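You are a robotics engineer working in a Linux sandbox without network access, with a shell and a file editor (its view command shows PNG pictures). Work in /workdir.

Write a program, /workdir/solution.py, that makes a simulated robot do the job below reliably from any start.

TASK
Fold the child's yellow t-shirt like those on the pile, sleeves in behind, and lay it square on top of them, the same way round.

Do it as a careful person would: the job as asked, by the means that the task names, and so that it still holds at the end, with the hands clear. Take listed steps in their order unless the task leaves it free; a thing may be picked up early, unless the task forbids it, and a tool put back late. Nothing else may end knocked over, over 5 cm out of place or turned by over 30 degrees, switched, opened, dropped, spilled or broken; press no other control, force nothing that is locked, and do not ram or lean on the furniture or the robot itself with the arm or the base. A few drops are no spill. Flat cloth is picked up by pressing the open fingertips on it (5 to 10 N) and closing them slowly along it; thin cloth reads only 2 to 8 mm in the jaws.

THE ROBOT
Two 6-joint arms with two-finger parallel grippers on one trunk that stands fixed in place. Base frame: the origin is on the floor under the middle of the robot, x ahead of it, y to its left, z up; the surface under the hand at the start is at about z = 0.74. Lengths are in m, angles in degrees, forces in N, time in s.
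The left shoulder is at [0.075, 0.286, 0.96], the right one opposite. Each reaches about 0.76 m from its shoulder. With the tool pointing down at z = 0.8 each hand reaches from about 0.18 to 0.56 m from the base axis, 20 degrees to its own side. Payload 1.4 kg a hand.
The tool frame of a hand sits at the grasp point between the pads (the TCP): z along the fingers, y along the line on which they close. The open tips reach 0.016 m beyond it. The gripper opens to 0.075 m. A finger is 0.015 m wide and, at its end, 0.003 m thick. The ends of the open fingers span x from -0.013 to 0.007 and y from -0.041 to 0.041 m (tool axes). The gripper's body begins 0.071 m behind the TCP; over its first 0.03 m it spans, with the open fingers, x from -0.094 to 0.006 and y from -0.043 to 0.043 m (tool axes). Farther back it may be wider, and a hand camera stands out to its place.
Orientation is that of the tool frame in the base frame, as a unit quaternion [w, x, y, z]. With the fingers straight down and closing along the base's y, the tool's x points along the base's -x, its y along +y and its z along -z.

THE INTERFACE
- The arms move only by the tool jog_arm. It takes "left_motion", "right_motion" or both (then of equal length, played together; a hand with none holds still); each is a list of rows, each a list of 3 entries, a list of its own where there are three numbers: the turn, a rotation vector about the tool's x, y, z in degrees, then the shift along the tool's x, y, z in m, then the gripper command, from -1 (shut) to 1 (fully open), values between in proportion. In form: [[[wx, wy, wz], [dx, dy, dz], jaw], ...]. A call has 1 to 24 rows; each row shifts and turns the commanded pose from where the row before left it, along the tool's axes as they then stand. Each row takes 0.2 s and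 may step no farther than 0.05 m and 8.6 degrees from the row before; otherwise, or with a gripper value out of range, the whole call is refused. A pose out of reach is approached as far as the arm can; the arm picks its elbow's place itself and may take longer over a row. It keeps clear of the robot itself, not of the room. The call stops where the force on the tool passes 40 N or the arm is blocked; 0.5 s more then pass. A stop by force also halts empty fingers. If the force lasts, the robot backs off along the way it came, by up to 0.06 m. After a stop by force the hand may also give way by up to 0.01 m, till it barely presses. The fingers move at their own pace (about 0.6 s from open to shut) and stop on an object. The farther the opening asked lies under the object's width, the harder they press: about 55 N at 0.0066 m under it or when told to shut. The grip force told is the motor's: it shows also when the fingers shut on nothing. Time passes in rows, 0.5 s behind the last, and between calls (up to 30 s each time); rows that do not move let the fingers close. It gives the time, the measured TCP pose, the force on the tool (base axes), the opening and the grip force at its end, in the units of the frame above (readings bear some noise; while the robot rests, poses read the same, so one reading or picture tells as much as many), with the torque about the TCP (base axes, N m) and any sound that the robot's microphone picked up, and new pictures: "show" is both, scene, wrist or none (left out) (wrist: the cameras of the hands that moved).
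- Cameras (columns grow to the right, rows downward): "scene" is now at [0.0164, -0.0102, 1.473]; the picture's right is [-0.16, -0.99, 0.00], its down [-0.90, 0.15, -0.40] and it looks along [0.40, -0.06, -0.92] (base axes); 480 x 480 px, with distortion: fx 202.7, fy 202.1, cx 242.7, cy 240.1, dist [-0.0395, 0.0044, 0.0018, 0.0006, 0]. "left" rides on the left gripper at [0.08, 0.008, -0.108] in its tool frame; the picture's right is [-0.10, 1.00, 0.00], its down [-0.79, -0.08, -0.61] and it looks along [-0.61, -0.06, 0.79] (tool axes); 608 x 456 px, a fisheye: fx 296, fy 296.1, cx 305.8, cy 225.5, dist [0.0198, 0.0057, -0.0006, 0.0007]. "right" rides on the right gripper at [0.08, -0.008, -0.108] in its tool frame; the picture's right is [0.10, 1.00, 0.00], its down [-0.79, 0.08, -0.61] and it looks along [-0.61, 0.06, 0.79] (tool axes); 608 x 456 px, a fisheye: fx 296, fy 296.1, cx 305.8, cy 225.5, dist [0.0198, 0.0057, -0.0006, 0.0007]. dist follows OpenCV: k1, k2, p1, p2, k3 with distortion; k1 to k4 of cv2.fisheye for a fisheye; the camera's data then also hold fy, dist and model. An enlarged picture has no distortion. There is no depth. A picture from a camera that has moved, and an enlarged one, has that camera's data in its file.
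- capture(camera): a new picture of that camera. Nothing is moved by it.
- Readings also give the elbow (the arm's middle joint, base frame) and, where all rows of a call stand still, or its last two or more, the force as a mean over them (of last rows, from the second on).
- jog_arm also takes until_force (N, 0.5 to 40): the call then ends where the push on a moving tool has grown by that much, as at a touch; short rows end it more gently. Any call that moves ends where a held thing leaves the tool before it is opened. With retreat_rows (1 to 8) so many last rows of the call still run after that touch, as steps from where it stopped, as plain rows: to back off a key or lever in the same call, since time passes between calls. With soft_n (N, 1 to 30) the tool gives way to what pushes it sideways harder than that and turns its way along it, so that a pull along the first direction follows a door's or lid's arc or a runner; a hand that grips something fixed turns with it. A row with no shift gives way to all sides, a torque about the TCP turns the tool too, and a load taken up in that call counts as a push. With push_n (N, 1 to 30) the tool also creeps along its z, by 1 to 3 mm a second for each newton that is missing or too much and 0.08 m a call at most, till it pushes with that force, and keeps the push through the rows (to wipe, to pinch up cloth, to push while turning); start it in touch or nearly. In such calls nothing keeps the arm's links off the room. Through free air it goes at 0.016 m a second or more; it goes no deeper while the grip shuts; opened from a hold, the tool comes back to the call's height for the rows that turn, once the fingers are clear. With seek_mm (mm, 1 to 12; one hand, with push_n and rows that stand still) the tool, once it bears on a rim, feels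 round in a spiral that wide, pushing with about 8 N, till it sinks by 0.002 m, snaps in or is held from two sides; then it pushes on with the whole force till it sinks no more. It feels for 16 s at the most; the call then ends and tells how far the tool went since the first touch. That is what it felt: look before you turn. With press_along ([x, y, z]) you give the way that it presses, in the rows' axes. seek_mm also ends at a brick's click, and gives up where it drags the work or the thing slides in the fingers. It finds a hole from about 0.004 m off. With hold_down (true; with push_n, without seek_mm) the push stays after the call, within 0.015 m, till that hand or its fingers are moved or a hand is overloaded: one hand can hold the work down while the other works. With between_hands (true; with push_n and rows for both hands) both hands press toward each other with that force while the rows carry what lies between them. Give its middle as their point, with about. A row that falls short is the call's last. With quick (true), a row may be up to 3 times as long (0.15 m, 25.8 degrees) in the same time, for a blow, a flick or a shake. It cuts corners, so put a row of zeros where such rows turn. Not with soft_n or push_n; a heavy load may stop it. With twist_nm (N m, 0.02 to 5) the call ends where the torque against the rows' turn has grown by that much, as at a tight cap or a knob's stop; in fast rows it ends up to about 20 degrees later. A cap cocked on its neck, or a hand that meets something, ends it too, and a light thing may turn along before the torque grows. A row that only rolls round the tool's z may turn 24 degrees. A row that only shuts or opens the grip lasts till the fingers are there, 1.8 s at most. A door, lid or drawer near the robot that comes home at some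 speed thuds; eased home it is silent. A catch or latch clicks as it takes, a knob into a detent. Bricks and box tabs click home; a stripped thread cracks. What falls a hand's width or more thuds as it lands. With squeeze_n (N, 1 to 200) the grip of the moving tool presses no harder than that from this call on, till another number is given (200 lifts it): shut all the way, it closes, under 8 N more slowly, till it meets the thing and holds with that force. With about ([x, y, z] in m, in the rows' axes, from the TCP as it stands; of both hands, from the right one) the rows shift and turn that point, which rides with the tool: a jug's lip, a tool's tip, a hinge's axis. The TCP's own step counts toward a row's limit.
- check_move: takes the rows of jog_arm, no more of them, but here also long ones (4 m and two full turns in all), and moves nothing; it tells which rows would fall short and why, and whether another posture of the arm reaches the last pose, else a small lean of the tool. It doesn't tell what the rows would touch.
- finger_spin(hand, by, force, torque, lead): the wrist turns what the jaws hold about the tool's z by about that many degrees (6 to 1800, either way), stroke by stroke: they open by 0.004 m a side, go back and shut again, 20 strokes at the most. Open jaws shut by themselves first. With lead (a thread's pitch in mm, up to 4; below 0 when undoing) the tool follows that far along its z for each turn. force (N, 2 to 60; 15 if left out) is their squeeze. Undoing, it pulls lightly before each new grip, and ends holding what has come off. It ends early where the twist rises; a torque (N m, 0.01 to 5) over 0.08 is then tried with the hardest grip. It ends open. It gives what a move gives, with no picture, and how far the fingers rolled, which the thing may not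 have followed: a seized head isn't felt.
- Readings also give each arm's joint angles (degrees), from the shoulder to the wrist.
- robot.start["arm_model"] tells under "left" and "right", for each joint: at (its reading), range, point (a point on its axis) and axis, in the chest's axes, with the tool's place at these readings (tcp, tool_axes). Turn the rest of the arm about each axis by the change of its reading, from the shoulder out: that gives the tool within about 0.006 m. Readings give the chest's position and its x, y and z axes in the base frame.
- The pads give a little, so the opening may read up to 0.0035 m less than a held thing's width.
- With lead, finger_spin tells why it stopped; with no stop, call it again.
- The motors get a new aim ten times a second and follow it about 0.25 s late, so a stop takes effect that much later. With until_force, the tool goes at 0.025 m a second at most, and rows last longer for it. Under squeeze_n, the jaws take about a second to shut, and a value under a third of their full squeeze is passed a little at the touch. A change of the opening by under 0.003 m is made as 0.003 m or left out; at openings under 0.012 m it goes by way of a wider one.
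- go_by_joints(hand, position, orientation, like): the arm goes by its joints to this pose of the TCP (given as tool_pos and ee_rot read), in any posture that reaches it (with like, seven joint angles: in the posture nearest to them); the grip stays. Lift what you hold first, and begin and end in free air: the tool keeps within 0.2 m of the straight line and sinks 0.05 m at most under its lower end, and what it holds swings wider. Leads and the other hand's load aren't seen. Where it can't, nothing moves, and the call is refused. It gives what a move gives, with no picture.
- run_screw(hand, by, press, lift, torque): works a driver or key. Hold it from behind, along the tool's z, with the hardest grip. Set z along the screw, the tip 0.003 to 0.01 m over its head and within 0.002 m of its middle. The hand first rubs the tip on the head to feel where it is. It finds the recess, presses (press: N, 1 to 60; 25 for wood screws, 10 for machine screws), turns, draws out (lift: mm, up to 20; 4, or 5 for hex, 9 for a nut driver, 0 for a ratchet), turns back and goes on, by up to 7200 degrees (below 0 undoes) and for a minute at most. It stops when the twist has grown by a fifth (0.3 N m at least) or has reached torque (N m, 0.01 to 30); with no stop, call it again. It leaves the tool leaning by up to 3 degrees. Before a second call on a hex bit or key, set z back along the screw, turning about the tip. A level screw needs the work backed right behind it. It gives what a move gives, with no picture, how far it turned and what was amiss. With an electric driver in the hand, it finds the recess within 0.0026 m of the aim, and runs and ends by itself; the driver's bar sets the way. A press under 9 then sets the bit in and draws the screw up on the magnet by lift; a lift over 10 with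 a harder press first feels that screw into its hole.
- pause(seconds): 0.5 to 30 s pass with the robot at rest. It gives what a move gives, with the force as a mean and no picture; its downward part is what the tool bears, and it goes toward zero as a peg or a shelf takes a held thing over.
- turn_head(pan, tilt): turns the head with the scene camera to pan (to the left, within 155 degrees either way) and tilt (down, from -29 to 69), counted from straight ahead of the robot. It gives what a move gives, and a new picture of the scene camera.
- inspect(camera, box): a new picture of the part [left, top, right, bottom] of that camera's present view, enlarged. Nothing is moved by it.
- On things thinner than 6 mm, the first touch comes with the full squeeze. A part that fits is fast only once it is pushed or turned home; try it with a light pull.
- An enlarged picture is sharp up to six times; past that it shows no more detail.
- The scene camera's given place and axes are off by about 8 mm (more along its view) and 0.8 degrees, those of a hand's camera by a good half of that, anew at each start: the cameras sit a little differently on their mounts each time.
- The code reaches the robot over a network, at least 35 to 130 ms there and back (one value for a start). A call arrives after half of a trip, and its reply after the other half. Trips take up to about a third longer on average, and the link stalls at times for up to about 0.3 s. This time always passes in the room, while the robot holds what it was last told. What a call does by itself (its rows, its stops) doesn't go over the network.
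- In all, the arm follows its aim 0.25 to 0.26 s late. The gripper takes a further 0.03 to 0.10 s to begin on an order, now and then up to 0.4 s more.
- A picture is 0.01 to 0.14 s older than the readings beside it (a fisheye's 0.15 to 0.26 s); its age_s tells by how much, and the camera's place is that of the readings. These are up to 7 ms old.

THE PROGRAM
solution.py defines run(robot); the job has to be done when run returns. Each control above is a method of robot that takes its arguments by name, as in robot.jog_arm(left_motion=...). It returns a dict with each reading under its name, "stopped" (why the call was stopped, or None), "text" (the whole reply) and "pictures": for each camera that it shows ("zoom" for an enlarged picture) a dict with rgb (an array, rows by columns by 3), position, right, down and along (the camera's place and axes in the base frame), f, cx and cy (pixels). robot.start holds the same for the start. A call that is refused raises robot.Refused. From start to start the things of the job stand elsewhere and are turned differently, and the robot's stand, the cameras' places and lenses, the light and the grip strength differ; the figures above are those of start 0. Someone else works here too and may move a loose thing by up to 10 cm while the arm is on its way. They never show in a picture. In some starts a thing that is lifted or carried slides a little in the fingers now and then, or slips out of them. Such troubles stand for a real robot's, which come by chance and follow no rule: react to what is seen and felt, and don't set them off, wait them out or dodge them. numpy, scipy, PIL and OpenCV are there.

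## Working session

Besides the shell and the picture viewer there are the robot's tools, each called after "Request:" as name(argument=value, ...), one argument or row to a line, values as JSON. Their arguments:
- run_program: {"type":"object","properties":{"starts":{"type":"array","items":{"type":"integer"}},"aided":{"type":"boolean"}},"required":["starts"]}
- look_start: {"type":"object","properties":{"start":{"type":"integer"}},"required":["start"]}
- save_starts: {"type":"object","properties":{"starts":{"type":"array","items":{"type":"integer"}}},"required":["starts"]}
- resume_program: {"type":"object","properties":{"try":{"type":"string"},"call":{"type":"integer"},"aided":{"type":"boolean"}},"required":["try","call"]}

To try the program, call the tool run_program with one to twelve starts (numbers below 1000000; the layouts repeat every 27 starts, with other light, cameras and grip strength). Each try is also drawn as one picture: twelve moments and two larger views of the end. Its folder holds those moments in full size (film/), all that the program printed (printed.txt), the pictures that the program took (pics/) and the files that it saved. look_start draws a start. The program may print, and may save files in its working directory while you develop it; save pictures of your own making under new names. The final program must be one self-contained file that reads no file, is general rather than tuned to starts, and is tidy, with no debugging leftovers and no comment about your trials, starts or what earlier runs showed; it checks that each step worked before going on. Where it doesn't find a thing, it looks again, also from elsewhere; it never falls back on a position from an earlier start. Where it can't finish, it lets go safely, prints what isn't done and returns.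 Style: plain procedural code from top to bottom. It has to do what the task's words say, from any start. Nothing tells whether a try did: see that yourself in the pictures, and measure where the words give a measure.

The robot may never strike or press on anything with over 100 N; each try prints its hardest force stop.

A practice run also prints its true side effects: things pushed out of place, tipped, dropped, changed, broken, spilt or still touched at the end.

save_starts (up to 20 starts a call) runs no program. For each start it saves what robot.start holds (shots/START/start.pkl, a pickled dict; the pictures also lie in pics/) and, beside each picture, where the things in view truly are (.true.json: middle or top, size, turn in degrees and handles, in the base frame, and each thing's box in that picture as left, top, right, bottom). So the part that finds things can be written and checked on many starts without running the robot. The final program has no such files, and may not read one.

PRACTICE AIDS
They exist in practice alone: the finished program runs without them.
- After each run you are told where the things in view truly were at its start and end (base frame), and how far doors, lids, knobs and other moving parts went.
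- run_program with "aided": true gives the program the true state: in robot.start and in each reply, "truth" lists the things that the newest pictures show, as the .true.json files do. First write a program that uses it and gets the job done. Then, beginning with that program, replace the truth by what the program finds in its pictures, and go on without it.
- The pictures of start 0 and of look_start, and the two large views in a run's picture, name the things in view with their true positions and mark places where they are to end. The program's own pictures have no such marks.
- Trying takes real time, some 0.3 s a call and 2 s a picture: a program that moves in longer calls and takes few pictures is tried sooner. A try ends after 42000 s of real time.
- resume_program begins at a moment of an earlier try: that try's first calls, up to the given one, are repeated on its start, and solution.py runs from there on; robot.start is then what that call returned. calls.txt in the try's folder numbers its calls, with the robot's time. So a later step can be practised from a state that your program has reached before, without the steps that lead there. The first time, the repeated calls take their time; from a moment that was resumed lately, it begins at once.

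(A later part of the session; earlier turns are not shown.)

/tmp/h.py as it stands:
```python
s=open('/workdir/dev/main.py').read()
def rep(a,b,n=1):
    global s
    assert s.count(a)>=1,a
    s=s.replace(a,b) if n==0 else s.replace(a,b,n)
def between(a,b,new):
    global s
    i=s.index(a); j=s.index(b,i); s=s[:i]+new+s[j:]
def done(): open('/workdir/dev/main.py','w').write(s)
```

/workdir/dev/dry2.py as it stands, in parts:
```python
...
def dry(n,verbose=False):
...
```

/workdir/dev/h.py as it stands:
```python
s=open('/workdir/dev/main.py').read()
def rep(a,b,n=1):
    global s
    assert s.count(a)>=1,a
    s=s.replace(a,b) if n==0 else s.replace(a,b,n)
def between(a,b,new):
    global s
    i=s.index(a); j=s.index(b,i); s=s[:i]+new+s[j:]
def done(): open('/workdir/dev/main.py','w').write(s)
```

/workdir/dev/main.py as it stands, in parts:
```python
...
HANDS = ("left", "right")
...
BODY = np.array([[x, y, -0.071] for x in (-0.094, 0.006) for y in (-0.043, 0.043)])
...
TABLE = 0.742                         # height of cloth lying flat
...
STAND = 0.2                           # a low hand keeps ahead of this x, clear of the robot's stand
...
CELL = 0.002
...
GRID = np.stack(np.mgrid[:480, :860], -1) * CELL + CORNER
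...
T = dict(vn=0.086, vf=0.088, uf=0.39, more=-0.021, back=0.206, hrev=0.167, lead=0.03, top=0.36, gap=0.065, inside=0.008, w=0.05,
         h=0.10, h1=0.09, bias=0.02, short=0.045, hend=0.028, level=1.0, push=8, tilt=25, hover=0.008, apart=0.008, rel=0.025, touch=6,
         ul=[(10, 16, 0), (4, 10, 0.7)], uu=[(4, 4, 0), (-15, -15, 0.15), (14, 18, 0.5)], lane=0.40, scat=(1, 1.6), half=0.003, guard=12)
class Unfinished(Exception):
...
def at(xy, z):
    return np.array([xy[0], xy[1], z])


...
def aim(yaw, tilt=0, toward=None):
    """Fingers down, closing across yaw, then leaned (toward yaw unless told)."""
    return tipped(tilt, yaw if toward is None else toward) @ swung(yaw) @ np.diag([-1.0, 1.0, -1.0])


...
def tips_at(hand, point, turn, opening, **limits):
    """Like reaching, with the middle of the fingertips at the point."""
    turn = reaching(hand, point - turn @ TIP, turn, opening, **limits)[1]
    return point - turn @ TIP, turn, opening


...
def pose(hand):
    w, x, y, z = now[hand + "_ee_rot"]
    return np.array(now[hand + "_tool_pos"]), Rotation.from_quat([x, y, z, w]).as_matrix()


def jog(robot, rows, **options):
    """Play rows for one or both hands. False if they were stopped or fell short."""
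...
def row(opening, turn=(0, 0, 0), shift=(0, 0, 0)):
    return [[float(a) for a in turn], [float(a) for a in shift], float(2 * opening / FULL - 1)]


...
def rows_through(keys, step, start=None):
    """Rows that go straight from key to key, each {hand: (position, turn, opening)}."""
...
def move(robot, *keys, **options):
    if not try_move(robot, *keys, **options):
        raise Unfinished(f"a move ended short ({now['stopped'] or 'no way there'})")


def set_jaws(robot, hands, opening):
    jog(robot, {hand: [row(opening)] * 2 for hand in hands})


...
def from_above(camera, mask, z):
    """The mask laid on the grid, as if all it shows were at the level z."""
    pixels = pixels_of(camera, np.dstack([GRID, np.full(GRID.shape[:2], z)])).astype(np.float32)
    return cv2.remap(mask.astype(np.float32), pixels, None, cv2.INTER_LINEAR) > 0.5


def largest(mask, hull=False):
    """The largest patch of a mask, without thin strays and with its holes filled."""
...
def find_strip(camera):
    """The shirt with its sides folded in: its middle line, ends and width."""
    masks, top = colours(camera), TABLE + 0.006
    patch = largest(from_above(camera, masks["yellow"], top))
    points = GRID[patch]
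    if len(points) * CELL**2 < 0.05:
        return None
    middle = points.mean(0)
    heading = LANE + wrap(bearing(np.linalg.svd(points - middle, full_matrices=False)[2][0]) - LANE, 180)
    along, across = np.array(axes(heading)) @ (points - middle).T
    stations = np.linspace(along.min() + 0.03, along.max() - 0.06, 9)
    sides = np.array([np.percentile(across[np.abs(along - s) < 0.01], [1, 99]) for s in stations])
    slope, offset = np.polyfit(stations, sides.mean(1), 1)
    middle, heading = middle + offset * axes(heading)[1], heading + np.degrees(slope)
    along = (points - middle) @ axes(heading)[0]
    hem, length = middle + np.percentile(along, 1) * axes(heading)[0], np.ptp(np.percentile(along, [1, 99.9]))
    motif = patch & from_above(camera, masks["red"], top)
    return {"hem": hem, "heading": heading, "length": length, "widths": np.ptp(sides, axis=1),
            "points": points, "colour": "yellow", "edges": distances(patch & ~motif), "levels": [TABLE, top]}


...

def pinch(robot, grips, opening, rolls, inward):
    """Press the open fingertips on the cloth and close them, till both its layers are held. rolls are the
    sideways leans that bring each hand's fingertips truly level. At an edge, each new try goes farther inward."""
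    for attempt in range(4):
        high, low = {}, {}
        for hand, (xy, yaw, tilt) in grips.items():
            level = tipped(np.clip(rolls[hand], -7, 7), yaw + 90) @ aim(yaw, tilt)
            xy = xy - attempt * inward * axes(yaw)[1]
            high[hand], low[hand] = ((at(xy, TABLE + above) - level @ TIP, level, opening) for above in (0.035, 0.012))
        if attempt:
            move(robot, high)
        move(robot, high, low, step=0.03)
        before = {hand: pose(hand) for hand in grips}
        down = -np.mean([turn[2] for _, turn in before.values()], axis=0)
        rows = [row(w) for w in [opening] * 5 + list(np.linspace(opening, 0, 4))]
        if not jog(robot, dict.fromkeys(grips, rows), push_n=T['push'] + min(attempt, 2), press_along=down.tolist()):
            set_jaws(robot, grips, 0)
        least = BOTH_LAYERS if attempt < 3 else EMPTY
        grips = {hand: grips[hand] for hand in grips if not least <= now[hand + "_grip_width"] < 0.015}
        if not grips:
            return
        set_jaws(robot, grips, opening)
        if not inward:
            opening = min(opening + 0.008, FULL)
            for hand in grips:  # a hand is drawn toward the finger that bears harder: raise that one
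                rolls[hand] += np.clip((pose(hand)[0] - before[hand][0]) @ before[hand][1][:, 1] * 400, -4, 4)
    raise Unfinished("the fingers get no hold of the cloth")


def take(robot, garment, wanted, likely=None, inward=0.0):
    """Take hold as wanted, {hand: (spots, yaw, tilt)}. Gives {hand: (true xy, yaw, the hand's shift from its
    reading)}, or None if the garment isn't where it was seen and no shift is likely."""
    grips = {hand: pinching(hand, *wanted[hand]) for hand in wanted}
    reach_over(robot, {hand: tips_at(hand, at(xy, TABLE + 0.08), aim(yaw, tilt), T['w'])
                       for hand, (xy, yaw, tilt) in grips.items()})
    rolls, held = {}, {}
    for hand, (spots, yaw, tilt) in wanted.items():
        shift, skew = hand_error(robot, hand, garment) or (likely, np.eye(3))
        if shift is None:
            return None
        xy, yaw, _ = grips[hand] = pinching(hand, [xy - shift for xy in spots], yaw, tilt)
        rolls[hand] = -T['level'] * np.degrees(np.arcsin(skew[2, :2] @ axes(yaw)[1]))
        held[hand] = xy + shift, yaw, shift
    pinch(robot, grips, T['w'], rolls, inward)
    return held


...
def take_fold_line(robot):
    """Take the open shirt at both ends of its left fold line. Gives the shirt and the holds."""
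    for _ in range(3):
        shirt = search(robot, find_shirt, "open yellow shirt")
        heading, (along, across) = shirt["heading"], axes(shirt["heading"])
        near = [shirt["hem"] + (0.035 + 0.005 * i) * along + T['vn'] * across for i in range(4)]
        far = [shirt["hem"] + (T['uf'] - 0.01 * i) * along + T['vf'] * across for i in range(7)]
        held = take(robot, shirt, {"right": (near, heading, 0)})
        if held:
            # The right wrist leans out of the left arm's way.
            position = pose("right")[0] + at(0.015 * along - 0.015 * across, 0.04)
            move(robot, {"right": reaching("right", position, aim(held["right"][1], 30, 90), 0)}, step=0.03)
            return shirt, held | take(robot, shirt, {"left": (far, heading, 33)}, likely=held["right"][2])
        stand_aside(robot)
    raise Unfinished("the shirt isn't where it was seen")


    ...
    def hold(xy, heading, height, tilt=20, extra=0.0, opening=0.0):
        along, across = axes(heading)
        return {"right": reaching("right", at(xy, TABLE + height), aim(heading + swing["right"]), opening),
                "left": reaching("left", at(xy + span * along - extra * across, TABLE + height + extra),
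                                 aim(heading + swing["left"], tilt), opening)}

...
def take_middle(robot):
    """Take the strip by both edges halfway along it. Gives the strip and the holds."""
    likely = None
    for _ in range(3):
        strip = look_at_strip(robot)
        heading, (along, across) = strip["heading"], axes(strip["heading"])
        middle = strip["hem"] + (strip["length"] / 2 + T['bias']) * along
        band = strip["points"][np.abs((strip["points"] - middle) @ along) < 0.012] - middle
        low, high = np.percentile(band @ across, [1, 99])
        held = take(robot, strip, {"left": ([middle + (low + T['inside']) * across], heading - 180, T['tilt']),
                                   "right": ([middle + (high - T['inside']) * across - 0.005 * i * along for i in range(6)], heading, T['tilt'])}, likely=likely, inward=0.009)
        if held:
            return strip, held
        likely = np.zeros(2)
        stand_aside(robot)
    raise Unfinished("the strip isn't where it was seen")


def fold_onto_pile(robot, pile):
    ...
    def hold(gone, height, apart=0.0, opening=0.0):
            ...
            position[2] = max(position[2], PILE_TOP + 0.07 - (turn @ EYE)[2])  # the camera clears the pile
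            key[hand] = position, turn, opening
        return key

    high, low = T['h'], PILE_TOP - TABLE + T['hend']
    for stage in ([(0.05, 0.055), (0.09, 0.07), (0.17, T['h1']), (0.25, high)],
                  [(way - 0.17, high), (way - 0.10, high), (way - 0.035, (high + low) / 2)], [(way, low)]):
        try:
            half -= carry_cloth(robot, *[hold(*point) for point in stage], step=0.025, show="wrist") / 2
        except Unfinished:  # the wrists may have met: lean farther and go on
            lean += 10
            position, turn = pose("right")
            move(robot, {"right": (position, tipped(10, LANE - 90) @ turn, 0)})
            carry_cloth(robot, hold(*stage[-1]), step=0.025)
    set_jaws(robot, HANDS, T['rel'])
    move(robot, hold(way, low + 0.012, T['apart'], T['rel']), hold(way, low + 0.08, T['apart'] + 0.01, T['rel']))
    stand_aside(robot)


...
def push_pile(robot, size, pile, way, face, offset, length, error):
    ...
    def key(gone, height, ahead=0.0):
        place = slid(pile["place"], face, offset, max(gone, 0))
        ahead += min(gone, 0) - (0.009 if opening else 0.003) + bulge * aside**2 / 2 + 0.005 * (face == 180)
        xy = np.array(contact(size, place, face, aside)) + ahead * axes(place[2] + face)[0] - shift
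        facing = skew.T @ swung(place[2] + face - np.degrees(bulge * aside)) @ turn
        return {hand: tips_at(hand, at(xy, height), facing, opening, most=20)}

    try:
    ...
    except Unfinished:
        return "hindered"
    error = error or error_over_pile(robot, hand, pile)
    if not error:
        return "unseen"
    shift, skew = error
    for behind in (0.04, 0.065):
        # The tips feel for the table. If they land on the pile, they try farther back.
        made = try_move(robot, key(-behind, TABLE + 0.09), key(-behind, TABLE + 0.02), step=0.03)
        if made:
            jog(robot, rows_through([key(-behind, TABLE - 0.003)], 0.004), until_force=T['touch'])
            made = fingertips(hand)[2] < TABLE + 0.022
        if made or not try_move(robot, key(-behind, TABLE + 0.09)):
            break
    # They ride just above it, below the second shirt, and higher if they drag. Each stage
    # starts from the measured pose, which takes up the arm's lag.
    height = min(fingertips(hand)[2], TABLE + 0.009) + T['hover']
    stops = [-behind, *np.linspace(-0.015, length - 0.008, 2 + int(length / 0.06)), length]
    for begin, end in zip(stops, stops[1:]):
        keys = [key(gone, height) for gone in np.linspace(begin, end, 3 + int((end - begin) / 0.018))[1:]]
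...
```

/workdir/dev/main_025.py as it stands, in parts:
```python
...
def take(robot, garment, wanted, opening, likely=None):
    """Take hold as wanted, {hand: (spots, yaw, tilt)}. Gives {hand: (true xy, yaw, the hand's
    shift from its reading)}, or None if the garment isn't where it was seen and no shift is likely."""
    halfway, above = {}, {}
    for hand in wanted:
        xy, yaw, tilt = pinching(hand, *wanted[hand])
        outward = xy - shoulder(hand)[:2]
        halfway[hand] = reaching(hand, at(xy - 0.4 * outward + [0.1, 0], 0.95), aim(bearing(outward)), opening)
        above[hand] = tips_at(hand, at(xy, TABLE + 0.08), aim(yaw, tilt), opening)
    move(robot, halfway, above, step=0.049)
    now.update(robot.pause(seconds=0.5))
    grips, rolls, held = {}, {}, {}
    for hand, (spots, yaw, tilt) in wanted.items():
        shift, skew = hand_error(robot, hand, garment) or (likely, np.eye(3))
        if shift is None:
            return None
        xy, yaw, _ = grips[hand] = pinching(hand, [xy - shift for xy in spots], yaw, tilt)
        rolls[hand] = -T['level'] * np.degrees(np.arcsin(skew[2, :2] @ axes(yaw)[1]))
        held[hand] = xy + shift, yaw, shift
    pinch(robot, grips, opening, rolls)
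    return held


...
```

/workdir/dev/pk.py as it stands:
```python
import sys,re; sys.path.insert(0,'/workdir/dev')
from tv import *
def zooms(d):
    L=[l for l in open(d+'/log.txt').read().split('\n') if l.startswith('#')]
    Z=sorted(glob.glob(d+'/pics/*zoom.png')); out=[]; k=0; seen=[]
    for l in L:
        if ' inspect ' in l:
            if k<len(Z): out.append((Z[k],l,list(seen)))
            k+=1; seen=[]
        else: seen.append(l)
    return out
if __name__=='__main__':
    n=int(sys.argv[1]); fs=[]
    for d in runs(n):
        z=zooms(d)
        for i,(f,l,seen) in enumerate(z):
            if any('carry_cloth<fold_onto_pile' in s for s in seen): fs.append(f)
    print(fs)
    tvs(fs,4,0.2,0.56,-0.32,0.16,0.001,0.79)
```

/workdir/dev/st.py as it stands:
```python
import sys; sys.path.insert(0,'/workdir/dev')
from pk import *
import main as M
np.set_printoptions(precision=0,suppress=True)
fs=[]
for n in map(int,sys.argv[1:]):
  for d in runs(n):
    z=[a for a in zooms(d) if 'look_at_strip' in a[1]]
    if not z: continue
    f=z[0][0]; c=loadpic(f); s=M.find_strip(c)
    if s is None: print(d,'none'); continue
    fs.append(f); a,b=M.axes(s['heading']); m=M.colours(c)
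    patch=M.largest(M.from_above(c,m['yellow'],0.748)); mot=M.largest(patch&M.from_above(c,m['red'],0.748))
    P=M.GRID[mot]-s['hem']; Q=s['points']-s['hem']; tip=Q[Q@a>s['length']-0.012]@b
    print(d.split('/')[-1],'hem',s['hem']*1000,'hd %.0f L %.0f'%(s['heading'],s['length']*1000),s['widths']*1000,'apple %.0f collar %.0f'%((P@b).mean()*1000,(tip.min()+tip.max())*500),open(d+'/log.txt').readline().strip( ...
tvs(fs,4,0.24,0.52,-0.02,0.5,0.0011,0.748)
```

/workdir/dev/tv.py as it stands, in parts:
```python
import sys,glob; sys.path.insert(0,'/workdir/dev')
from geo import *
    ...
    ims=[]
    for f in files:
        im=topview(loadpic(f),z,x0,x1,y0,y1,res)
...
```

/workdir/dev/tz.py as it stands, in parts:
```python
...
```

View /tmp/a.png

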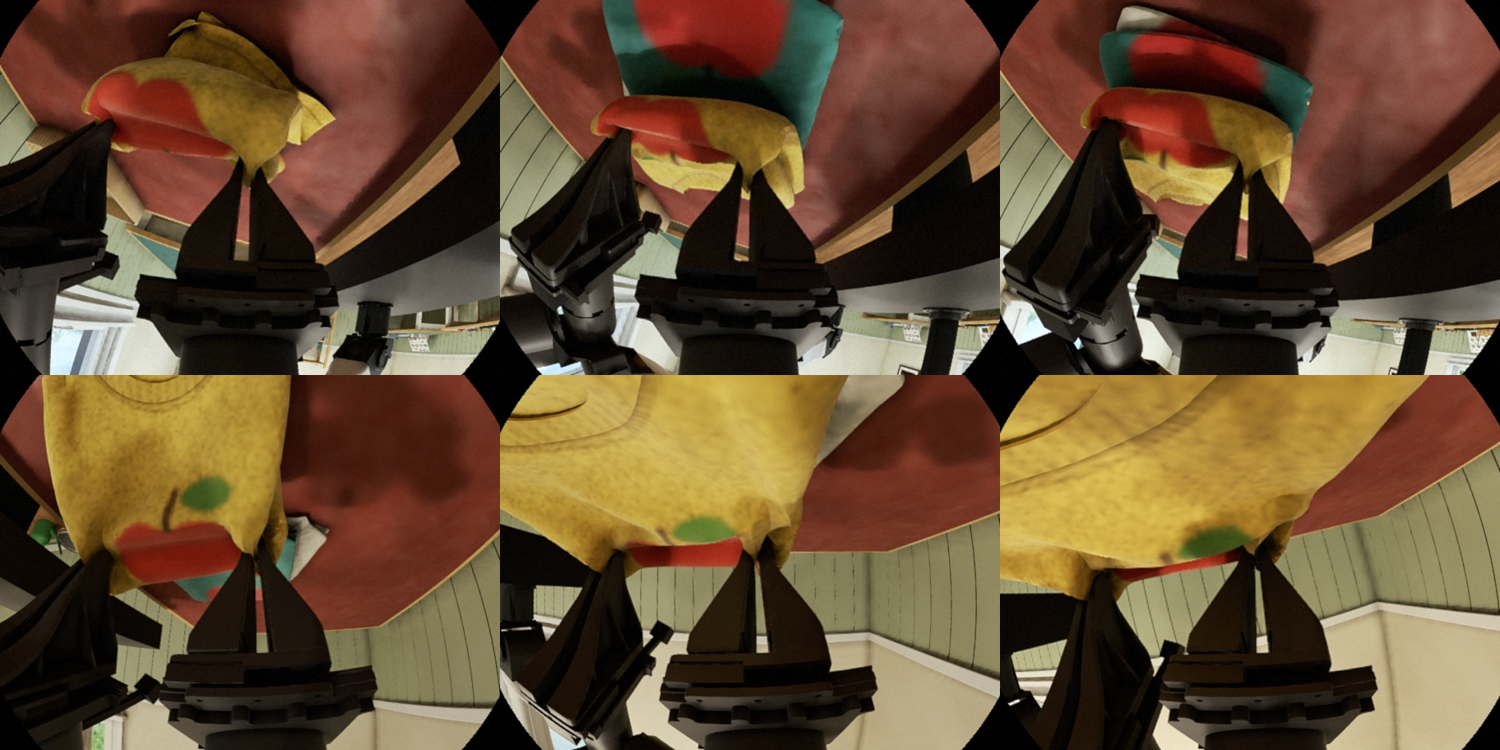

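```bash
cd /workdir; cp dev/main.py dev/main_039.py; cat > /tmp/ed.py <<'E'
exec(open('/workdir/dev/h.py').read())
rep('''    patch = largest(from_above(camera, masks["yellow"], top))
    points = GRID[patch]
    if len(points) * CELL**2 < 0.05:''','''    cloth = from_above(camera, masks["yellow"], top).astype(np.uint8)
    patch = largest(cv2.morphologyEx(cloth, cv2.MORPH_CLOSE, np.ones((1, 41))))  # the motif may reach an edge
    points = GRID[patch]
    if len(points) * CELL**2 < 0.05:''')
rep('''        return {hand: tips_at(hand, at(xy, height), facing, opening, most=20)}
''','''        position, facing, _ = tips_at(hand, at(xy, height), facing, opening, most=20)
        position[0] = max(position[0], STAND - 0.008 - (BODY @ facing[0]).min())
        return {hand: (position, facing, opening)}
''')
rep('''            jog(robot, rows_through([key(-behind, TABLE - 0.003)], 0.004), until_force=T['touch'])
''','''            jog(robot, {hand: [row(opening)] * 10}, push_n=T['touch'], press_along=(-pose(hand)[1][2]).tolist())
''')
rep('''key(-behind, TABLE + 0.02), step=0.03)''','''key(-behind, TABLE + 0.016), step=0.03)''')
rep("touch=6,","touch=3, w2=0.05, ease=0.0,")
rep('''def take(robot, garment, wanted, likely=None, inward=0.0):''','''def take(robot, garment, wanted, opening, likely=None, inward=0.0):''')
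rep('''aim(yaw, tilt), T['w'])
                       for hand''','''aim(yaw, tilt), opening)
                       for hand''')
rep("pinch(robot, grips, T['w'], rolls, inward)","pinch(robot, grips, opening, rolls, inward)")
rep('''{"right": (near, heading, 0)})''','''{"right": (near, heading, 0)}, T['w'])''')
rep('''{"left": (far, heading, 33)}, likely''','''{"left": (far, heading, 33)}, T['w'], likely''')
rep("heading, T['tilt'])}, likely=likely","heading, T['tilt'])}, T['w2'], likely=likely")
rep('''    set_jaws(robot, HANDS, T['rel'])
    move(robot, hold(way, low + 0.012, T['apart'], T['rel']), hold(way, low + 0.08, T['apart'] + 0.01, T['rel']))
''','''    if T['ease']:
        set_jaws(robot, HANDS, 0.013)
        move(robot, hold(way, low - 0.004, T['ease'], 0.016), hold(way, low, T['ease'] + 0.008, T['rel']), hold(way, low + 0.08, T['ease'] + 0.012, T['rel']), step=0.02)
    else:
        set_jaws(robot, HANDS, T['rel'])
        move(robot, hold(way, low + 0.012, T['apart'], T['rel']), hold(way, low + 0.08, T['apart'] + 0.01, T['rel']))
''')
rep(', step=0.025, show="wrist")',', step=0.025)')
rep("short=0.045","short=0.042")
done()
E
python3 /tmp/ed.py; cat > dev/var.py <<'E'
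S1=dict(vn=.094,vf=.086,back=.222,hrev=.183,more=-.035)
S2=dict(vn=.098,vf=.084,back=.228,hrev=.189,more=-.044)
S3=dict(vn=.090,vf=.088,back=.214,hrev=.175,more=-.024)
M1={}; M2=dict(w2=.038,inside=.005); M3=dict(ease=.014); M4=dict(w2=.038,inside=.005,ease=.014)
VAR={406:S1|M1,408:S1|M2,410:S1|M3,412:S1|M4,416:S2|M2,417:S2|M3,419:S2|M1,421:S2|M4,423:S3|M4,425:S3|M3,428:S3|M1,431:S3|M2}
E
git -C /workdir status >/dev/null 2>&1; cat dev/mk.py; python3 dev/mk.py dev/main.py dev/var.py dev/wrap.py; cat dev/dry2.py | head -70
```

```text
import sys,pickle,glob
sig={}
for f in glob.glob('shots/*/start.pkl'):
    d=pickle.load(open(f,'rb')); sig[tuple(d['left_tool_pos'][:2]+d['right_tool_pos'][:2])]=int(f.split('/')[1])
src=''.join(open(f).read() for f in sys.argv[1:])
src+=f"\nSIG={sig}\ndef which(robot):\n    d=robot.start; k=np.array(d['left_tool_pos'][:2]+d['right_tool_pos'][:2])\n    return min((np.abs(np.array(a)-k).sum(),b) for a,b in SIG.items())[1]\n"
open('solution.py','w').write(src)
# dry run of dev/main.py with ideal perception; optional probe output
import sys,pickle,json,os,traceback,numpy as np
sys.path.insert(0,'/workdir/dev')
from scipy.spatial.transform import Rotation as Rot
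from geo import truthof,trueframe
from ik import ik
import main as M
np.set_printoptions(precision=3,suppress=True,linewidth=170)
def homeof(n):
    for k in range(n%27,330,27):
        if os.path.exists(f'/workdir/shots/{k}'):
            t=truthof(k).get('folded teal t-shirt')
            if t: return np.array(t['centre'][:2]),t['yaw']+90
    return {0:(np.array([0.41,-0.52]),10),26:(np.array([0.55,-0.45]),0)}.get(n,(np.array([0.45,-0.55]),0))
CALLS=[]; RNG=np.random.default_rng(len(sys.argv))
class Fake:
    class Refused(Exception): pass
    def __init__(s,n):
        s.start=pickle.load(open(f'/workdir/shots/{n}/start.pkl','rb')); s.r=dict(s.start,text=''); s.n=0; s.num=n; s.bad=[]
    def jog_arm(s,**k):
        r=dict(s.r); s.n+=1; rows=[]
        f=sys._getframe(1); names=[]
        while f: names.append(f.f_code.co_name); f=f.f_back
        tag='/'.join([a for a in names if a not in('jog','try_move','move','carry_cloth','<module>','run','dry')][:2])
        n=len(k.get('left_motion') or k['right_motion']); assert 1<=n<=24
        for i in range(n):
            for h in ['left','right']:
                if h+'_motion' not in k: continue
                q=r[h+'_ee_rot']; R=Rot.from_quat([q[1],q[2],q[3],q[0]]); p=np.array(r[h+'_tool_pos'])
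                w,d,j=k[h+'_motion'][i]
                assert np.linalg.norm(w)<8.6 and np.linalg.norm(d)<0.05 and -1<=j<=1,(w,d,j)
                p=p+R.apply(d); R=R*Rot.from_rotvec(w,degrees=True)
                a,dd=ik(h,p,R.as_matrix())
                if dd>0.5155 or abs(a[3])>88 or abs(a[5])>118 or a[2]>175 or not 2<a[4]<178: s.bad.append(f'{s.n} {tag} {h} {p.round(3)} {a.round(0)} {dd:.3f}')
                q=R.as_quat(); r[h+'_ee_rot']=[q[3],*q[:3]]; r[h+'_tool_pos']=p.tolist(); r[h+'_grip_width']=max(0.0035,(j+1)*0.0375)
            if i%4==3 or i==n-1: rows.append([np.round(r[h+x],4).tolist() for h in('left','right') for x in('_tool_pos','_ee_rot')])
        CALLS.append((s.num,tag,rows))
        r['time_s']+=n*0.2+0.6; s.r=r; return r
    def turn_head(s,**k): return s.r
    def pause(s,**k): return s.r
push=M.push_pile
def dry(n,verbose=False):
    f=Fake(n); c,u,v=trueframe(truthof(n)['yellow t-shirt']); mid,hd=homeof(n); P={'place':np.r_[mid,hd],'length':0.229,'width':0.189}; ops=[]
    hem=np.array([max(M.T['lane'],c[0]+0.075)-0.012,0.005]); a,b=M.axes(M.LANE); d=M.GRID-hem
    pts=hem+np.stack(np.mgrid[0:0.43:0.004,-0.07:0.071:0.005],-1).reshape(-1,2)@np.array([a,b])
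    strip=(d@a>0)&(d@a<0.43)&(abs(d@b)<0.095); table=(M.GRID[...,0]>c[0]-0.03)&(M.GRID[...,1]>mid[1]-0.2); st=[]
    M.look=lambda *a:None; M.find_table=lambda _:M.distances(table)
    def search(robot,finder,name,*near):
        if finder is M.find_shirt: return {'hem':c,'heading':M.bearing(u)}
        if finder is M.find_strip: return {'hem':hem,'heading':M.LANE,'length':0.43,'widths':np.full(9,0.17),'points':pts,'edges':M.distances(strip)}
        if finder is M.find_packet: return {'points':P['place'][:2]+np.array([[-.11,-.09],[.11,.09]])@np.array(M.axes(P['place'][2]))}
        return dict(P,place=P['place'].copy())
    def pp(robot,size,pile,way,face,offset,length,likely):
        push(robot,size,pile,way,face,offset,length,likely); P['place']=np.array(M.slid(P['place'],face,offset,length)); ops.append(f"{way[0][0]}{P['place'].round(2)}"); return "made"
    M.search=search; M.push_pile=pp; M.hand_error=lambda *a:(RNG.uniform(-1,1,2)*0.02*('-e' in sys.argv),Rot.from_rotvec(RNG.uniform(-1,1,3)*0.06*('-e' in sys.argv)).as_matrix())
    try: M.run(f); e=''
    except M.Unfinished as x: e='UNFINISHED '+str(x)
    print(n,mid.round(2),round(hd),'t',round(f.r['time_s']),'bad',len(f.bad),e,' '.join(ops) if verbose else len(ops))
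    seen=set()
    for b in f.bad:
        k=b.split()[0]
        if k not in seen: seen.add(k); print('     ',b)
if __name__=='__main__':
    args=[a for a in sys.argv[1:] if a[0]!='-']
    for n in map(int,args) if args else range(27): dry(n,'-v' in sys.argv)
    if '-p' in sys.argv:
        CALLS=[c for c in CALLS if '-s' not in sys.argv or any(a in c[1] for a in('take','sleeves'))]
        open('/workdir/solution.py','w').write(open('/workdir/dev/lib0.py').read()+f"\nCALLS={CALLS}\n"+'''
def run(robot):
    init(robot); bad=0
```

```bash
cd /workdir; sed -i 's/key(-behind, TABLE + 0.016), step=0.03)/key(-behind, TABLE + 0.018), step=0.03)/' dev/main.py; python3 dev/mk.py dev/main.py dev/var.py dev/wrap.py; cat > /tmp/d.py <<'E'
import sys; sys.path.insert(0,'/workdir/dev')
import dry2, main as M
M.T.update(vn=.098,vf=.084,back=.228,hrev=.189,more=-.044,w2=.038,inside=.005,ease=.014)
for n in (0,4,18): dry2.dry(n,True)
E
python3 /tmp/d.py 2>&1 | cut -c1-220
```

```text
Done: the shirt is folded and lies square on the pile.
0 [ 0.41 -0.52] 10 t 269 bad 0  r[  0.43  -0.37 -25.9 ] r[ 0.36 -0.21 73.73] r[ 0.37 -0.18 83.99] r[ 0.34 -0.24 56.94] r[ 0.36 -0.22 55.13] r[ 0.34 -0.19 35.3 ] r[ 0.36 -0.25  6.11] r[ 0.39 -0.39 16.67] r[ 0.4  -0.51 -1.
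Done: the shirt is folded and lies square on the pile.
4 [ 0.42 -0.44] -15 t 228 bad 0  r[ 0.35 -0.26 60.16] r[ 0.38 -0.18 85.08] r[ 0.35 -0.25 55.53] r[ 0.38 -0.22 55.53] r[ 0.37 -0.23 50.68] r[ 0.4  -0.26 25.61] r[  0.42  -0.43 -12.49]
Done: the shirt is folded and lies square on the pile.
18 [ 0.53 -0.52] -20 t 254 bad 0  r[ 0.52 -0.41 31.75] r[ 0.48 -0.28  2.06] r[ 0.38 -0.18 85.83] r[ 0.37 -0.22 69.62] r[ 0.4  -0.17 55.19] r[ 0.44 -0.22 26.  ] r[ 0.5  -0.34 26.  ] r[  0.51  -0.52 -14.37]
```

Request:
run_program(
  starts=[406,408,410,412,416,417,419,421,423,425,428,431],
)

```text
start 406: the program ran to its end; ended at 570 s after 270 calls; force stops 0; side effects: none; picture: runs/040_start406/film.png
truly, at the start (base frame, m): yellow t-shirt middle [0.452, 0.035, 0.742], its own corners (two of the hem, then the upper outer ends) [[0.225, 0.208, 0.742], [0.216, -0.125, 0.742], [0.559, -0.22, 0.743], [0.574, 0.284, 0.743]], the middle of its top edge [0.655, 0.029, 0.742], 100% lying open; folded teal t-shirt middle [0.369, -0.397, 0.771], turned -93.0 degrees; folded white t-shirt middle [0.379, -0.397, 0.75], turned -96.0 degrees
truly, at the end (base frame, m): yellow t-shirt middle [0.334, -0.383, 0.795], its own corners (two of the hem, then the upper outer ends) [[0.46, -0.346, 0.796], [0.438, -0.425, 0.792], [0.381, -0.326, 0.792], [0.349, -0.441, 0.8]], the middle of its top edge [0.435, -0.365, 0.789], 28% lying open; folded teal t-shirt middle [0.339, -0.384, 0.771], turned -97.0 degrees; folded white t-shirt middle [0.345, -0.385, 0.75], turned -93.0 degrees
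Done: the shirt is folded and lies square on the pile.

start 408: the program ran to its end; ended at 407 s after 183 calls; force stops 0; side effects: none; picture: runs/040_start408/film.png
truly, at the start (base frame, m): yellow t-shirt middle [0.488, -0.017, 0.742], its own corners (two of the hem, then the upper outer ends) [[0.255, 0.147, 0.742], [0.258, -0.186, 0.742], [0.605, -0.268, 0.743], [0.6, 0.237, 0.743]], the middle of its top edge [0.691, -0.015, 0.742], 100% lying open; folded teal t-shirt middle [0.354, -0.462, 0.771], turned -87.0 degrees; folded white t-shirt middle [0.365, -0.457, 0.75], turned -90.0 degrees
truly, at the end (base frame, m): yellow t-shirt middle [0.341, -0.447, 0.794], its own corners (two of the hem, then the upper outer ends) [[0.419, -0.367, 0.782], [0.456, -0.462, 0.784], [0.391, -0.379, 0.79], [0.356, -0.512, 0.8]], the middle of its top edge [0.453, -0.446, 0.785], 27% lying open; folded teal t-shirt middle [0.337, -0.461, 0.771], turned -91.0 degrees; folded white t-shirt middle [0.347, -0.462, 0.75], turned -99.0 degrees
Not done: the shirt is on the pile, but an edge is 2.9 cm off.

start 410: the program ran to its end; ended at 282 s after 124 calls; force stops 0; side effects: none; picture: runs/040_start410/film.png
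truly, at the start (base frame, m): yellow t-shirt middle [0.438, -0.012, 0.742], its own corners (two of the hem, then the upper outer ends) [[0.195, 0.137, 0.742], [0.219, -0.195, 0.742], [0.57, -0.256, 0.743], [0.535, 0.247, 0.743]], the middle of its top edge [0.64, 0.002, 0.742], 100% lying open; folded teal t-shirt middle [0.441, -0.393, 0.771], turned -65.0 degrees; folded white t-shirt middle [0.448, -0.387, 0.75], turned -68.0 degrees
truly, at the end (base frame, m): yellow t-shirt middle [0.456, -0.38, 0.793], its own corners (two of the hem, then the upper outer ends) [[0.536, -0.298, 0.767], [0.564, -0.37, 0.783], [0.519, -0.327, 0.787], [0.508, -0.413, 0.796]], the middle of its top edge [0.549, -0.353, 0.787], 26% lying open; folded teal t-shirt middle [0.427, -0.392, 0.771], turned -66.0 degrees; folded white t-shirt middle [0.42, -0.374, 0.75], turned -56.0 degrees
Done: the shirt is folded and lies square on the pile.

start 412: the program ran to its end; ended at 334 s after 149 calls; force stops 0; side effects: none; picture: runs/040_start412/film.png
truly, at the start (base frame, m): yellow t-shirt middle [0.466, -0.05, 0.742], its own corners (two of the hem, then the upper outer ends) [[0.236, 0.118, 0.742], [0.233, -0.214, 0.742], [0.579, -0.303, 0.743], [0.583, 0.201, 0.743]], the middle of its top edge [0.669, -0.052, 0.742], 100% lying open; folded teal t-shirt middle [0.389, -0.471, 0.771], turned -88.0 degrees; folded white t-shirt middle [0.399, -0.467, 0.75], turned -91.0 degrees
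truly, at the end (base frame, m): yellow t-shirt middle [0.406, -0.464, 0.795], its own corners (two of the hem, then the upper outer ends) [[0.503, -0.474, 0.77], [0.491, -0.501, 0.786], [0.439, -0.41, 0.789], [0.423, -0.515, 0.798]], the middle of its top edge [0.51, -0.449, 0.775], 26% lying open; folded teal t-shirt middle [0.374, -0.465, 0.771], turned -95.0 degrees; folded white t-shirt middle [0.376, -0.464, 0.75], turned -91.0 degrees
Done: the shirt is folded and lies square on the pile.

start 416: the program ran to its end; ended at 392 s after 177 calls; force stops 0; side effects: none; picture: runs/040_start416/film.png
truly, at the start (base frame, m): yellow t-shirt middle [0.444, -0.122, 0.742], its own corners (two of the hem, then the upper outer ends) [[0.21, 0.041, 0.742], [0.215, -0.292, 0.742], [0.562, -0.373, 0.743], [0.555, 0.132, 0.743]], the middle of its top edge [0.647, -0.119, 0.742], 100% lying open; folded teal t-shirt middle [0.414, -0.578, 0.771], turned -70.0 degrees; folded white t-shirt middle [0.423, -0.569, 0.75], turned -72.0 degrees
truly, at the end (base frame, m): yellow t-shirt middle [0.402, -0.563, 0.794], its own corners (two of the hem, then the upper outer ends) [[0.512, -0.516, 0.791], [0.514, -0.587, 0.789], [0.448, -0.509, 0.794], [0.43, -0.602, 0.798]], the middle of its top edge [0.501, -0.538, 0.79], 27% lying open; folded teal t-shirt middle [0.389, -0.564, 0.771], turned -83.0 degrees; folded white t-shirt middle [0.404, -0.555, 0.75], turned -82.0 degrees
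Done: the shirt is folded and lies square on the pile.

start 417: the program ran to its end; ended at 358 s after 159 calls; force stops 0; side effects: none; picture: runs/040_start417/film.png
truly, at the start (base frame, m): yellow t-shirt middle [0.419, -0.058, 0.742], its own corners (two of the hem, then the upper outer ends) [[0.202, 0.127, 0.742], [0.175, -0.204, 0.742], [0.513, -0.318, 0.743], [0.554, 0.185, 0.743]], the middle of its top edge [0.621, -0.074, 0.742], 100% lying open; folded teal t-shirt middle [0.321, -0.515, 0.771], turned -104.0 degrees; folded white t-shirt middle [0.331, -0.515, 0.75], turned -106.0 degrees
truly, at the end (base frame, m): yellow t-shirt middle [0.275, -0.509, 0.796], its own corners (two of the hem, then the upper outer ends) [[0.396, -0.515, 0.793], [0.351, -0.583, 0.791], [0.335, -0.501, 0.788], [0.256, -0.57, 0.799]], the middle of its top edge [0.371, -0.566, 0.79], 26% lying open; folded teal t-shirt middle [0.285, -0.5, 0.771], turned -109.0 degrees; folded white t-shirt middle [0.304, -0.485, 0.75], turned -102.0 degrees
Done: the shirt is folded and lies square on the pile.

start 419: the program ran to its end; ended at 302 s after 133 calls; force stops 0; side effects: none; picture: runs/040_start419/film.png
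truly, at the start (base frame, m): yellow t-shirt middle [0.443, 0.071, 0.742], its own corners (two of the hem, then the upper outer ends) [[0.217, 0.244, 0.742], [0.207, -0.089, 0.742], [0.55, -0.185, 0.743], [0.565, 0.319, 0.743]], the middle of its top edge [0.646, 0.065, 0.742], 100% lying open; folded teal t-shirt middle [0.434, -0.3, 0.771], turned -87.0 degrees; folded white t-shirt middle [0.445, -0.294, 0.75], turned -90.0 degrees
truly, at the end (base frame, m): yellow t-shirt middle [0.419, -0.303, 0.793], its own corners (two of the hem, then the upper outer ends) [[0.509, -0.21, 0.786], [0.534, -0.369, 0.774], [0.487, -0.262, 0.787], [0.468, -0.335, 0.791]], the middle of its top edge [0.519, -0.266, 0.784], 29% lying open
Done: the shirt is folded and lies square on the pile.

start 421: the program ran to its end; ended at 241 s after 99 calls; force stops 0; side effects: tee pile was pushed out of place; picture: runs/040_start421/film.png
truly, at the start (base frame, m): yellow t-shirt middle [0.496, -0.105, 0.742], its own corners (two of the hem, then the upper outer ends) [[0.265, 0.063, 0.742], [0.264, -0.27, 0.742], [0.609, -0.358, 0.743], [0.612, 0.147, 0.743]], the middle of its top edge [0.699, -0.106, 0.742], 100% lying open; folded teal t-shirt middle [0.443, -0.538, 0.771], turned -94.0 degrees; folded white t-shirt middle [0.453, -0.539, 0.75], turned -97.0 degrees
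truly, at the end (base frame, m): yellow t-shirt middle [0.389, 0.237, 0.75], its own corners (two of the hem, then the upper outer ends) [[0.324, 0.024, 0.742], [0.456, 0.018, 0.742], [0.296, 0.311, 0.743], [0.427, 0.304, 0.745]], the middle of its top edge [0.391, 0.428, 0.742], 45% lying open
Not done: the shirt isn't halved and on the pile, and the pile may be out of its place (the fingers get no hold of the cloth).

start 423: the program ran to its end; ended at 191 s after 89 calls; force stops 0; side effects: tee pile was pushed out of place; picture: runs/040_start423/film.png
truly, at the start (base frame, m): yellow t-shirt middle [0.512, -0.112, 0.742], its own corners (two of the hem, then the upper outer ends) [[0.287, 0.063, 0.742], [0.275, -0.27, 0.742], [0.617, -0.369, 0.743], [0.636, 0.136, 0.743]], the middle of its top edge [0.715, -0.12, 0.742], 100% lying open
truly, at the end (base frame, m): yellow t-shirt middle [0.387, 0.222, 0.75], its own corners (two of the hem, then the upper outer ends) [[0.353, -0.004, 0.742], [0.428, 0.009, 0.742], [0.314, 0.309, 0.741], [0.427, 0.307, 0.75]], the middle of its top edge [0.405, 0.418, 0.747], 44% lying open
Not done: the shirt isn't halved and on the pile, and the pile may be out of its place (the right arm can't reach the cloth at [0.37 0.4 ]).

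start 425: the program ran to its end; ended at 536 s after 245 calls; force stops 0; side effects: tee pile was pushed out of place; picture: runs/040_start425/film.png
truly, at the start (base frame, m): yellow t-shirt middle [0.436, -0.069, 0.742], its own corners (two of the hem, then the upper outer ends) [[0.205, 0.098, 0.742], [0.204, -0.235, 0.742], [0.55, -0.322, 0.743], [0.552, 0.183, 0.743]], the middle of its top edge [0.639, -0.07, 0.742], 100% lying open; folded teal t-shirt middle [0.367, -0.455, 0.771], turned -95.0 degrees; folded white t-shirt middle [0.377, -0.457, 0.75], turned -98.0 degrees
truly, at the end (base frame, m): yellow t-shirt middle [0.338, -0.453, 0.791], its own corners (two of the hem, then the upper outer ends) [[0.448, -0.474, 0.795], [0.421, -0.51, 0.787], [0.398, -0.424, 0.798], [0.366, -0.506, 0.79]], the middle of its top edge [0.439, -0.487, 0.795], 27% lying open; folded teal t-shirt middle [0.33, -0.434, 0.77], turned -103.0 degrees; folded white t-shirt middle [0.4, -0.343, 0.75], turned -28.0 degrees
Not done: the shirt is on the pile, but an edge is 3.0 cm off.

start 428: the program ran to its end; ended at 310 s after 138 calls; force stops 0; side effects: none; picture: runs/040_start428/film.png
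truly, at the start (base frame, m): yellow t-shirt middle [0.484, 0.096, 0.742], its own corners (two of the hem, then the upper outer ends) [[0.258, 0.27, 0.742], [0.247, -0.062, 0.742], [0.59, -0.16, 0.743], [0.607, 0.344, 0.743]], the middle of its top edge [0.687, 0.089, 0.742], 100% lying open; folded teal t-shirt middle [0.366, -0.262, 0.771], turned -80.0 degrees; folded white t-shirt middle [0.377, -0.25, 0.75], turned -83.0 degrees
truly, at the end (base frame, m): yellow t-shirt middle [0.382, -0.251, 0.79], its own corners (two of the hem, then the upper outer ends) [[0.473, -0.179, 0.756], [0.485, -0.326, 0.748], [0.404, -0.195, 0.791], [0.456, -0.273, 0.78]], the middle of its top edge [0.459, -0.209, 0.766], 26% lying open; folded teal t-shirt middle [0.321, -0.244, 0.771], turned -85.0 degrees; folded white t-shirt middle [0.346, -0.256, 0.75], turned -73.0 degrees
Not done: the shirt is on the pile, but an edge is 3.3 cm off.

start 431: the program ran to its end; ended at 373 s after 170 calls; force stops 0; side effects: none; picture: runs/040_start431/film.png
truly, at the start (base frame, m): yellow t-shirt middle [0.416, -0.076, 0.742], its own corners (two of the hem, then the upper outer ends) [[0.183, 0.088, 0.742], [0.186, -0.245, 0.742], [0.533, -0.327, 0.743], [0.528, 0.178, 0.743]], the middle of its top edge [0.619, -0.074, 0.742], 100% lying open; folded teal t-shirt middle [0.474, -0.469, 0.771], turned -115.0 degrees; folded white t-shirt middle [0.482, -0.465, 0.75], turned -118.0 degrees
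truly, at the end (base frame, m): yellow t-shirt middle [0.456, -0.463, 0.795], its own corners (two of the hem, then the upper outer ends) [[0.563, -0.488, 0.796], [0.549, -0.52, 0.793], [0.498, -0.414, 0.79], [0.473, -0.518, 0.8]], the middle of its top edge [0.561, -0.471, 0.796], 27% lying open; folded teal t-shirt middle [0.451, -0.464, 0.771], turned -112.0 degrees; folded white t-shirt middle [0.458, -0.463, 0.75], turned -100.0 degrees
Not done: the shirt is on the pile, but an edge is 2.6 cm off.
```

```bash
cd /workdir; python3 dev/ov.py 40 | cut -c1-190; cp /tmp/a.png /tmp/o40.png; python3 dev/st.py 40 2>/dev/null | cut -c1-130; cp /tmp/a.png /tmp/s40.png; cd dev; python3 tz.py 40 | cut -c1-420
```

```text
406 strip hd -3 hem u 189 v +0 | u -115..119 v 109..-97 L 234 W 206 fold l/r -115 -67 sides@fold [ 74. -92.] @sh [108. -96.] apple v -17
408 strip hd -3 hem u 185 v -5 | u -117..128 v 122..-89 L 245 W 211 fold l/r -117 -87 sides@fold [ 90. -88.] @sh [120. -76.] apple v -15
410 strip hd +1 hem u 198 v +5 | u -117..98 v 106..-107 L 215 W 213 fold l/r -113 -117 sides@fold [ 82. -92.] @sh [ 104. -106.] apple v -12
412 strip hd +2 hem u 182 v -0 | u -109..127 v 112..-113 L 236 W 225 fold l/r -109 -108 sides@fold [ 80. -88.] @sh [ 110. -111.] apple v -16
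416 strip hd +3 hem u 181 v +9 | u -100..121 v 103..-101 L 221 W 204 fold l/r -98 -98 sides@fold [ 80. -94.] @sh [ 101. -100.] apple v -15
417 strip hd +3 hem u 179 v +4 | u -123..121 v 83..-111 L 244 W 194 fold l/r -104 -122 sides@fold [ 82. -92.] @sh [  78. -109.] apple v -14
419 strip hd -4 hem u 181 v +4 | u -119..112 v 111..-112 L 231 W 223 fold l/r -118 -118 sides@fold [ 88. -91.] @sh [ 109. -110.] apple v -9
425 strip hd -5 hem u 191 v -1 | u -127..109 v 90..-124 L 236 W 214 fold l/r -107 -126 sides@fold [  82. -102.] @sh [  89. -121.] apple v -12
428 strip hd -1 hem u 186 v -11 | u -140..113 v 73..-134 L 253 W 207 fold l/r -102 -137 sides@fold [  72. -114.] @sh [  68. -107.] apple v -9
431 strip hd -2 hem u 158 v -8 | u -118..117 v 126..-98 L 235 W 224 fold l/r -118 -70 sides@fold [ 77. -97.] @sh [124. -80.] apple v -15
040_start406 hem [391.  -5.] hd 90 L 438 [184. 180. 172. 164. 162. 162. 166. 158. 154.] apple -6 collar -2 406 {'vn': 0.094, 'vf':
040_start408 hem [385.  23.] hd 91 L 410 [179. 169. 158. 154. 154. 156. 162. 154. 128.] apple -9 collar 7 408 {'vn': 0.094, 'vf': 
040_start410 hem [396.  17.] hd 89 L 424 [179. 175. 168. 162. 158. 162. 162. 174. 152.] apple -9 collar -6 410 {'vn': 0.094, 'vf':
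040_start412 hem [391.  16.] hd 88 L 450 [158. 167. 165. 162. 161. 160. 159. 154. 153.] apple -12 collar -1 412 {'vn': 0.094, 'vf'
040_start416 hem [372.  11.] hd 89 L 413 [172. 172. 172. 171. 168. 166. 166. 162. 144.] apple -9 collar 0 416 {'vn': 0.098, 'vf': 
040_start417 hem [401.  -4.] hd 92 L 440 [187. 181. 172. 166. 166. 162. 156. 152. 144.] apple -8 collar -2 417 {'vn': 0.098, 'vf':
040_start419 hem [402.  14.] hd 93 L 424 [199. 191. 184. 178. 168. 167. 166. 148. 136.] apple -5 collar 1 419 {'vn': 0.098, 'vf': 
040_start421 hem [396.  17.] hd 95 L 409 [192. 186. 181. 170. 162. 158. 160. 144. 135.] apple 1 collar -14 421 {'vn': 0.098, 'vf':
040_start423 hem [400.   1.] hd 89 L 424 [173. 167. 165. 164. 163. 161. 164. 156. 142.] apple -1 collar -27 423 {'vn': 0.09, 'vf':
040_start425 hem [407.  -7.] hd 91 L 436 [162. 162. 160. 162. 166. 166. 166. 164. 158.] apple -6 collar -6 425 {'vn': 0.09, 'vf': 
040_start428 hem [424. -44.] hd 95 L 410 [185. 182. 177. 165. 165. 163. 161. 163. 162.] apple 1 collar -3 428 {'vn': 0.09, 'vf': 0
040_start431 hem [394.   8.] hd 90 L 430 [168. 162. 162. 162. 164. 164. 166. 158. 154.] apple -8 collar -4 431 {'vn': 0.09, 'vf': 
406 rw(4,-0)[-1.] n6/1 r10,15 F3S | r(-15,36)[3.] n-4/10 r-3,4 F2 | rw(4,-0)[-0.] n8/1 r14,16 F7 | rw(4,-0)[-0.] n7/0 r14,15 F1 | rw(4,-0)[1.] n6/1 r8,15 F5 | rw(4,0)[2.] n4/0 r7,11 F1 | r(4,38)[3.] n-6/7 r-4,2 F-0 | rw(4,-0)[-0.] n8/1 r13,19 F4 | rw(4,-0)[-0.] n9/1 r12,18 F4 | rw(-15,-0)[1.] n4/3 r6,12 F1 | rw(4,-0)[0.] n4/2 r8,12 F-1 | rw(4,-0)[1.] n5/1 r10,13 F-1 | rw(4,-0)[0.] n8/0 r14,19 F5 | rw(4,0)[-0.] n7/1 r
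408 rw(4,-0)[-9.] n7/2 r10,14 F0 | r(-15,36)[-7.] n3/7 r4,12 F2 | rw(4,-0)[-4.] n7/1 r13,18 F2S | rw(4,-0)[-6.] n7/2 r13,17 F5S | rw(4,-0)[-6.] n5/1 r11,15 F4 | rw(4,0)[-5.] n5/1 r9,13 F1 | rw(4,-0)[-7.] n7/1 r12,16 F6 | rw(10,-0)[-1.] n2/1 r6,10 F-1 | r(16,-36)[] n3/7 r4,11 F1 | rw(10,-0)[] n4/1 r10,13 F2
410 rw(-15,0)[-6.] n7/1 r9,15 F0 | rw(4,-0)[-8.] n6/0 r12,21 F6 | rw(10,-0)[-4.] n2/6 r4,11 F-0 | rw(10,-0)[] n7/0 r13,16 F1S | rw(10,-0)[] n7/2 r13,19 F5 | rw(10,-0)[] n8/2 r13,16 F4
412 rw(4,-0)[4.] n7/1 r11,15 F-0 | rw(4,-0)[4.] n5/2 r9,12 F2 | rw(4,-0)[5.] n8/1 r14,17 F0 | rw(4,1)[13.] n6/2 r9,14 F-0 | rw(4,-0)[6.] n10/1 r16,20 F9 | rw(10,-0)[-9.] n4/1 r6,13 F4 | rw(10,-0)[] n6/2 r12,14 F1 | rw(10,-0)[] n6/-0 r12,14 F0
416 rw(-15,0)[7.] n4/7 r5,11 F1 | rw(4,-0)[6.] n5/0 r8,17 F5S | r(4,20)[5.] n3/0 r9,12 F2 | rw(4,-0)[4.] n6/1 r10,14 F-0 | rw(4,-0)[8.] n7/1 r12,16 F2 | rw(10,-0)[2.] n3/6 r4,10 F2 | r(16,-19)[] n6/7 r8,14 F1 | rw(10,-0)[] n7/1 r13,15 F2 | rw(10,-0)[] n8/1 r14,16 F0 | r(16,-36)[] n7/4 r11,15 F1
417 rw(-15,0)[-5.] n8/5 r10,17 F0 | rw(4,-0)[-6.] n6/1 r11,13 F2 | rw(4,-0)[-1.] n8/1 r13,16 F-0 | rw(4,-0)[1.] n2/0 r5,10 F-0 | rw(4,-0)[-3.] n7/0 r13,15 F2 | rw(10,-0)[-10.] n3/1 r9,16 F2S | rw(10,-1)[] n2/0 r6,11 F1 | rw(10,-0)[] n7/1 r14,19 F4S | rw(10,-0)[] n15/2 r17,22 F4S
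419 rw(4,-0)[-2.] n3/0 r6,9 F2 | r(4,-38)[5.] n2/6 r5,10 F-0 | rw(4,-0)[0.] n8/0 r14,19 F4 | r(16,19)[-3.] n3/6 r4,16 F3 | rw(10,-0)[] n0/2 r4,8 F0 | r(16,-19)[] n2/9 r5,16 F3S | rw(10,-0)[] n7/1 r14,18 F6
421 rw(4,-0)[-7.] n5/4 r12,14 F1 | rw(-15,0)[-10.] n8/1 r10,15 F1 | rw(4,-0)[-7.] n8/0 r13,18 F4S
423 r(-15,-19)[-6.] n3/8 r6,11 F1 | rw(-15,0)[6.] n4/10 r4,13 F0 | rw(-15,0)[2.] n4/1 r6,12 F1 | rw(4,-0)[9.] n8/1 r13,18 F7
425 rw(4,-0)[-1.] n5/2 r8,15 F0 | rw(4,1)[7.] n6/0 r9,13 F0 | r(4,-38)[7.] n-9/4 r-6,-1 F0 | rw(4,1)[6.] n8/1 r11,17 F-0 | r(4,-38)[7.] n-9/2 r-5,-6 F2 | rw(4,-0)[-1.] n8/2 r12,17 F1 | rw(4,1)[0.] n6/0 r11,14 F2 | r(4,-38)[7.] n-7/1 r-4,0 F1 | rw(4,-0)[1.] n8/1 r14,18 F8 | rw(10,-0)[-6.] n7/1 r9,19 F1S | rw(10,-0)[] n3/1 r6,10 F-1 | rw(10,-0)[] n24/5 r86,87 F5 | rw(10,-0)[] n23/6 r88,21 F4S | rw(10,0)[] n6/1 r11,14 F
428 r(4,-38)[11.] n-3/1 r3,10 F9 | rw(4,-0)[10.] n6/2 r8,16 F5 | rw(4,-0)[8.] n10/0 r14,18 F2 | rw(4,0)[10.] n7/1 r11,15 F2 | rw(4,-0)[12.] n3/1 r7,11 F-0 | r(16,19)[-4.] n-1/5 r2,6 F2 | rw(10,-0)[] n10/1 r13,18 F4
431 rw(-15,0)[-8.] n5/1 r8,13 F2 | rw(4,-0)[-0.] n7/1 r13,19 F8S | rw(4,-0)[-1.] n16/4 r17,20 F1S | rw(4,-0)[1.] n3/1 r7,10 F-1 | rw(4,0)[1.] n7/1 r13,16 F4 | rw(10,-0)[-2.] n4/0 r8,13 F1 | r(16,36)[] n-1/8 r-0,8 F0 | rw(10,-0)[] n4/0 r9,18 F7 | rw(10,-0)[] n2/1 r6,12 F3 | rw(10,1)[] n1/1 r5,13 F10
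```

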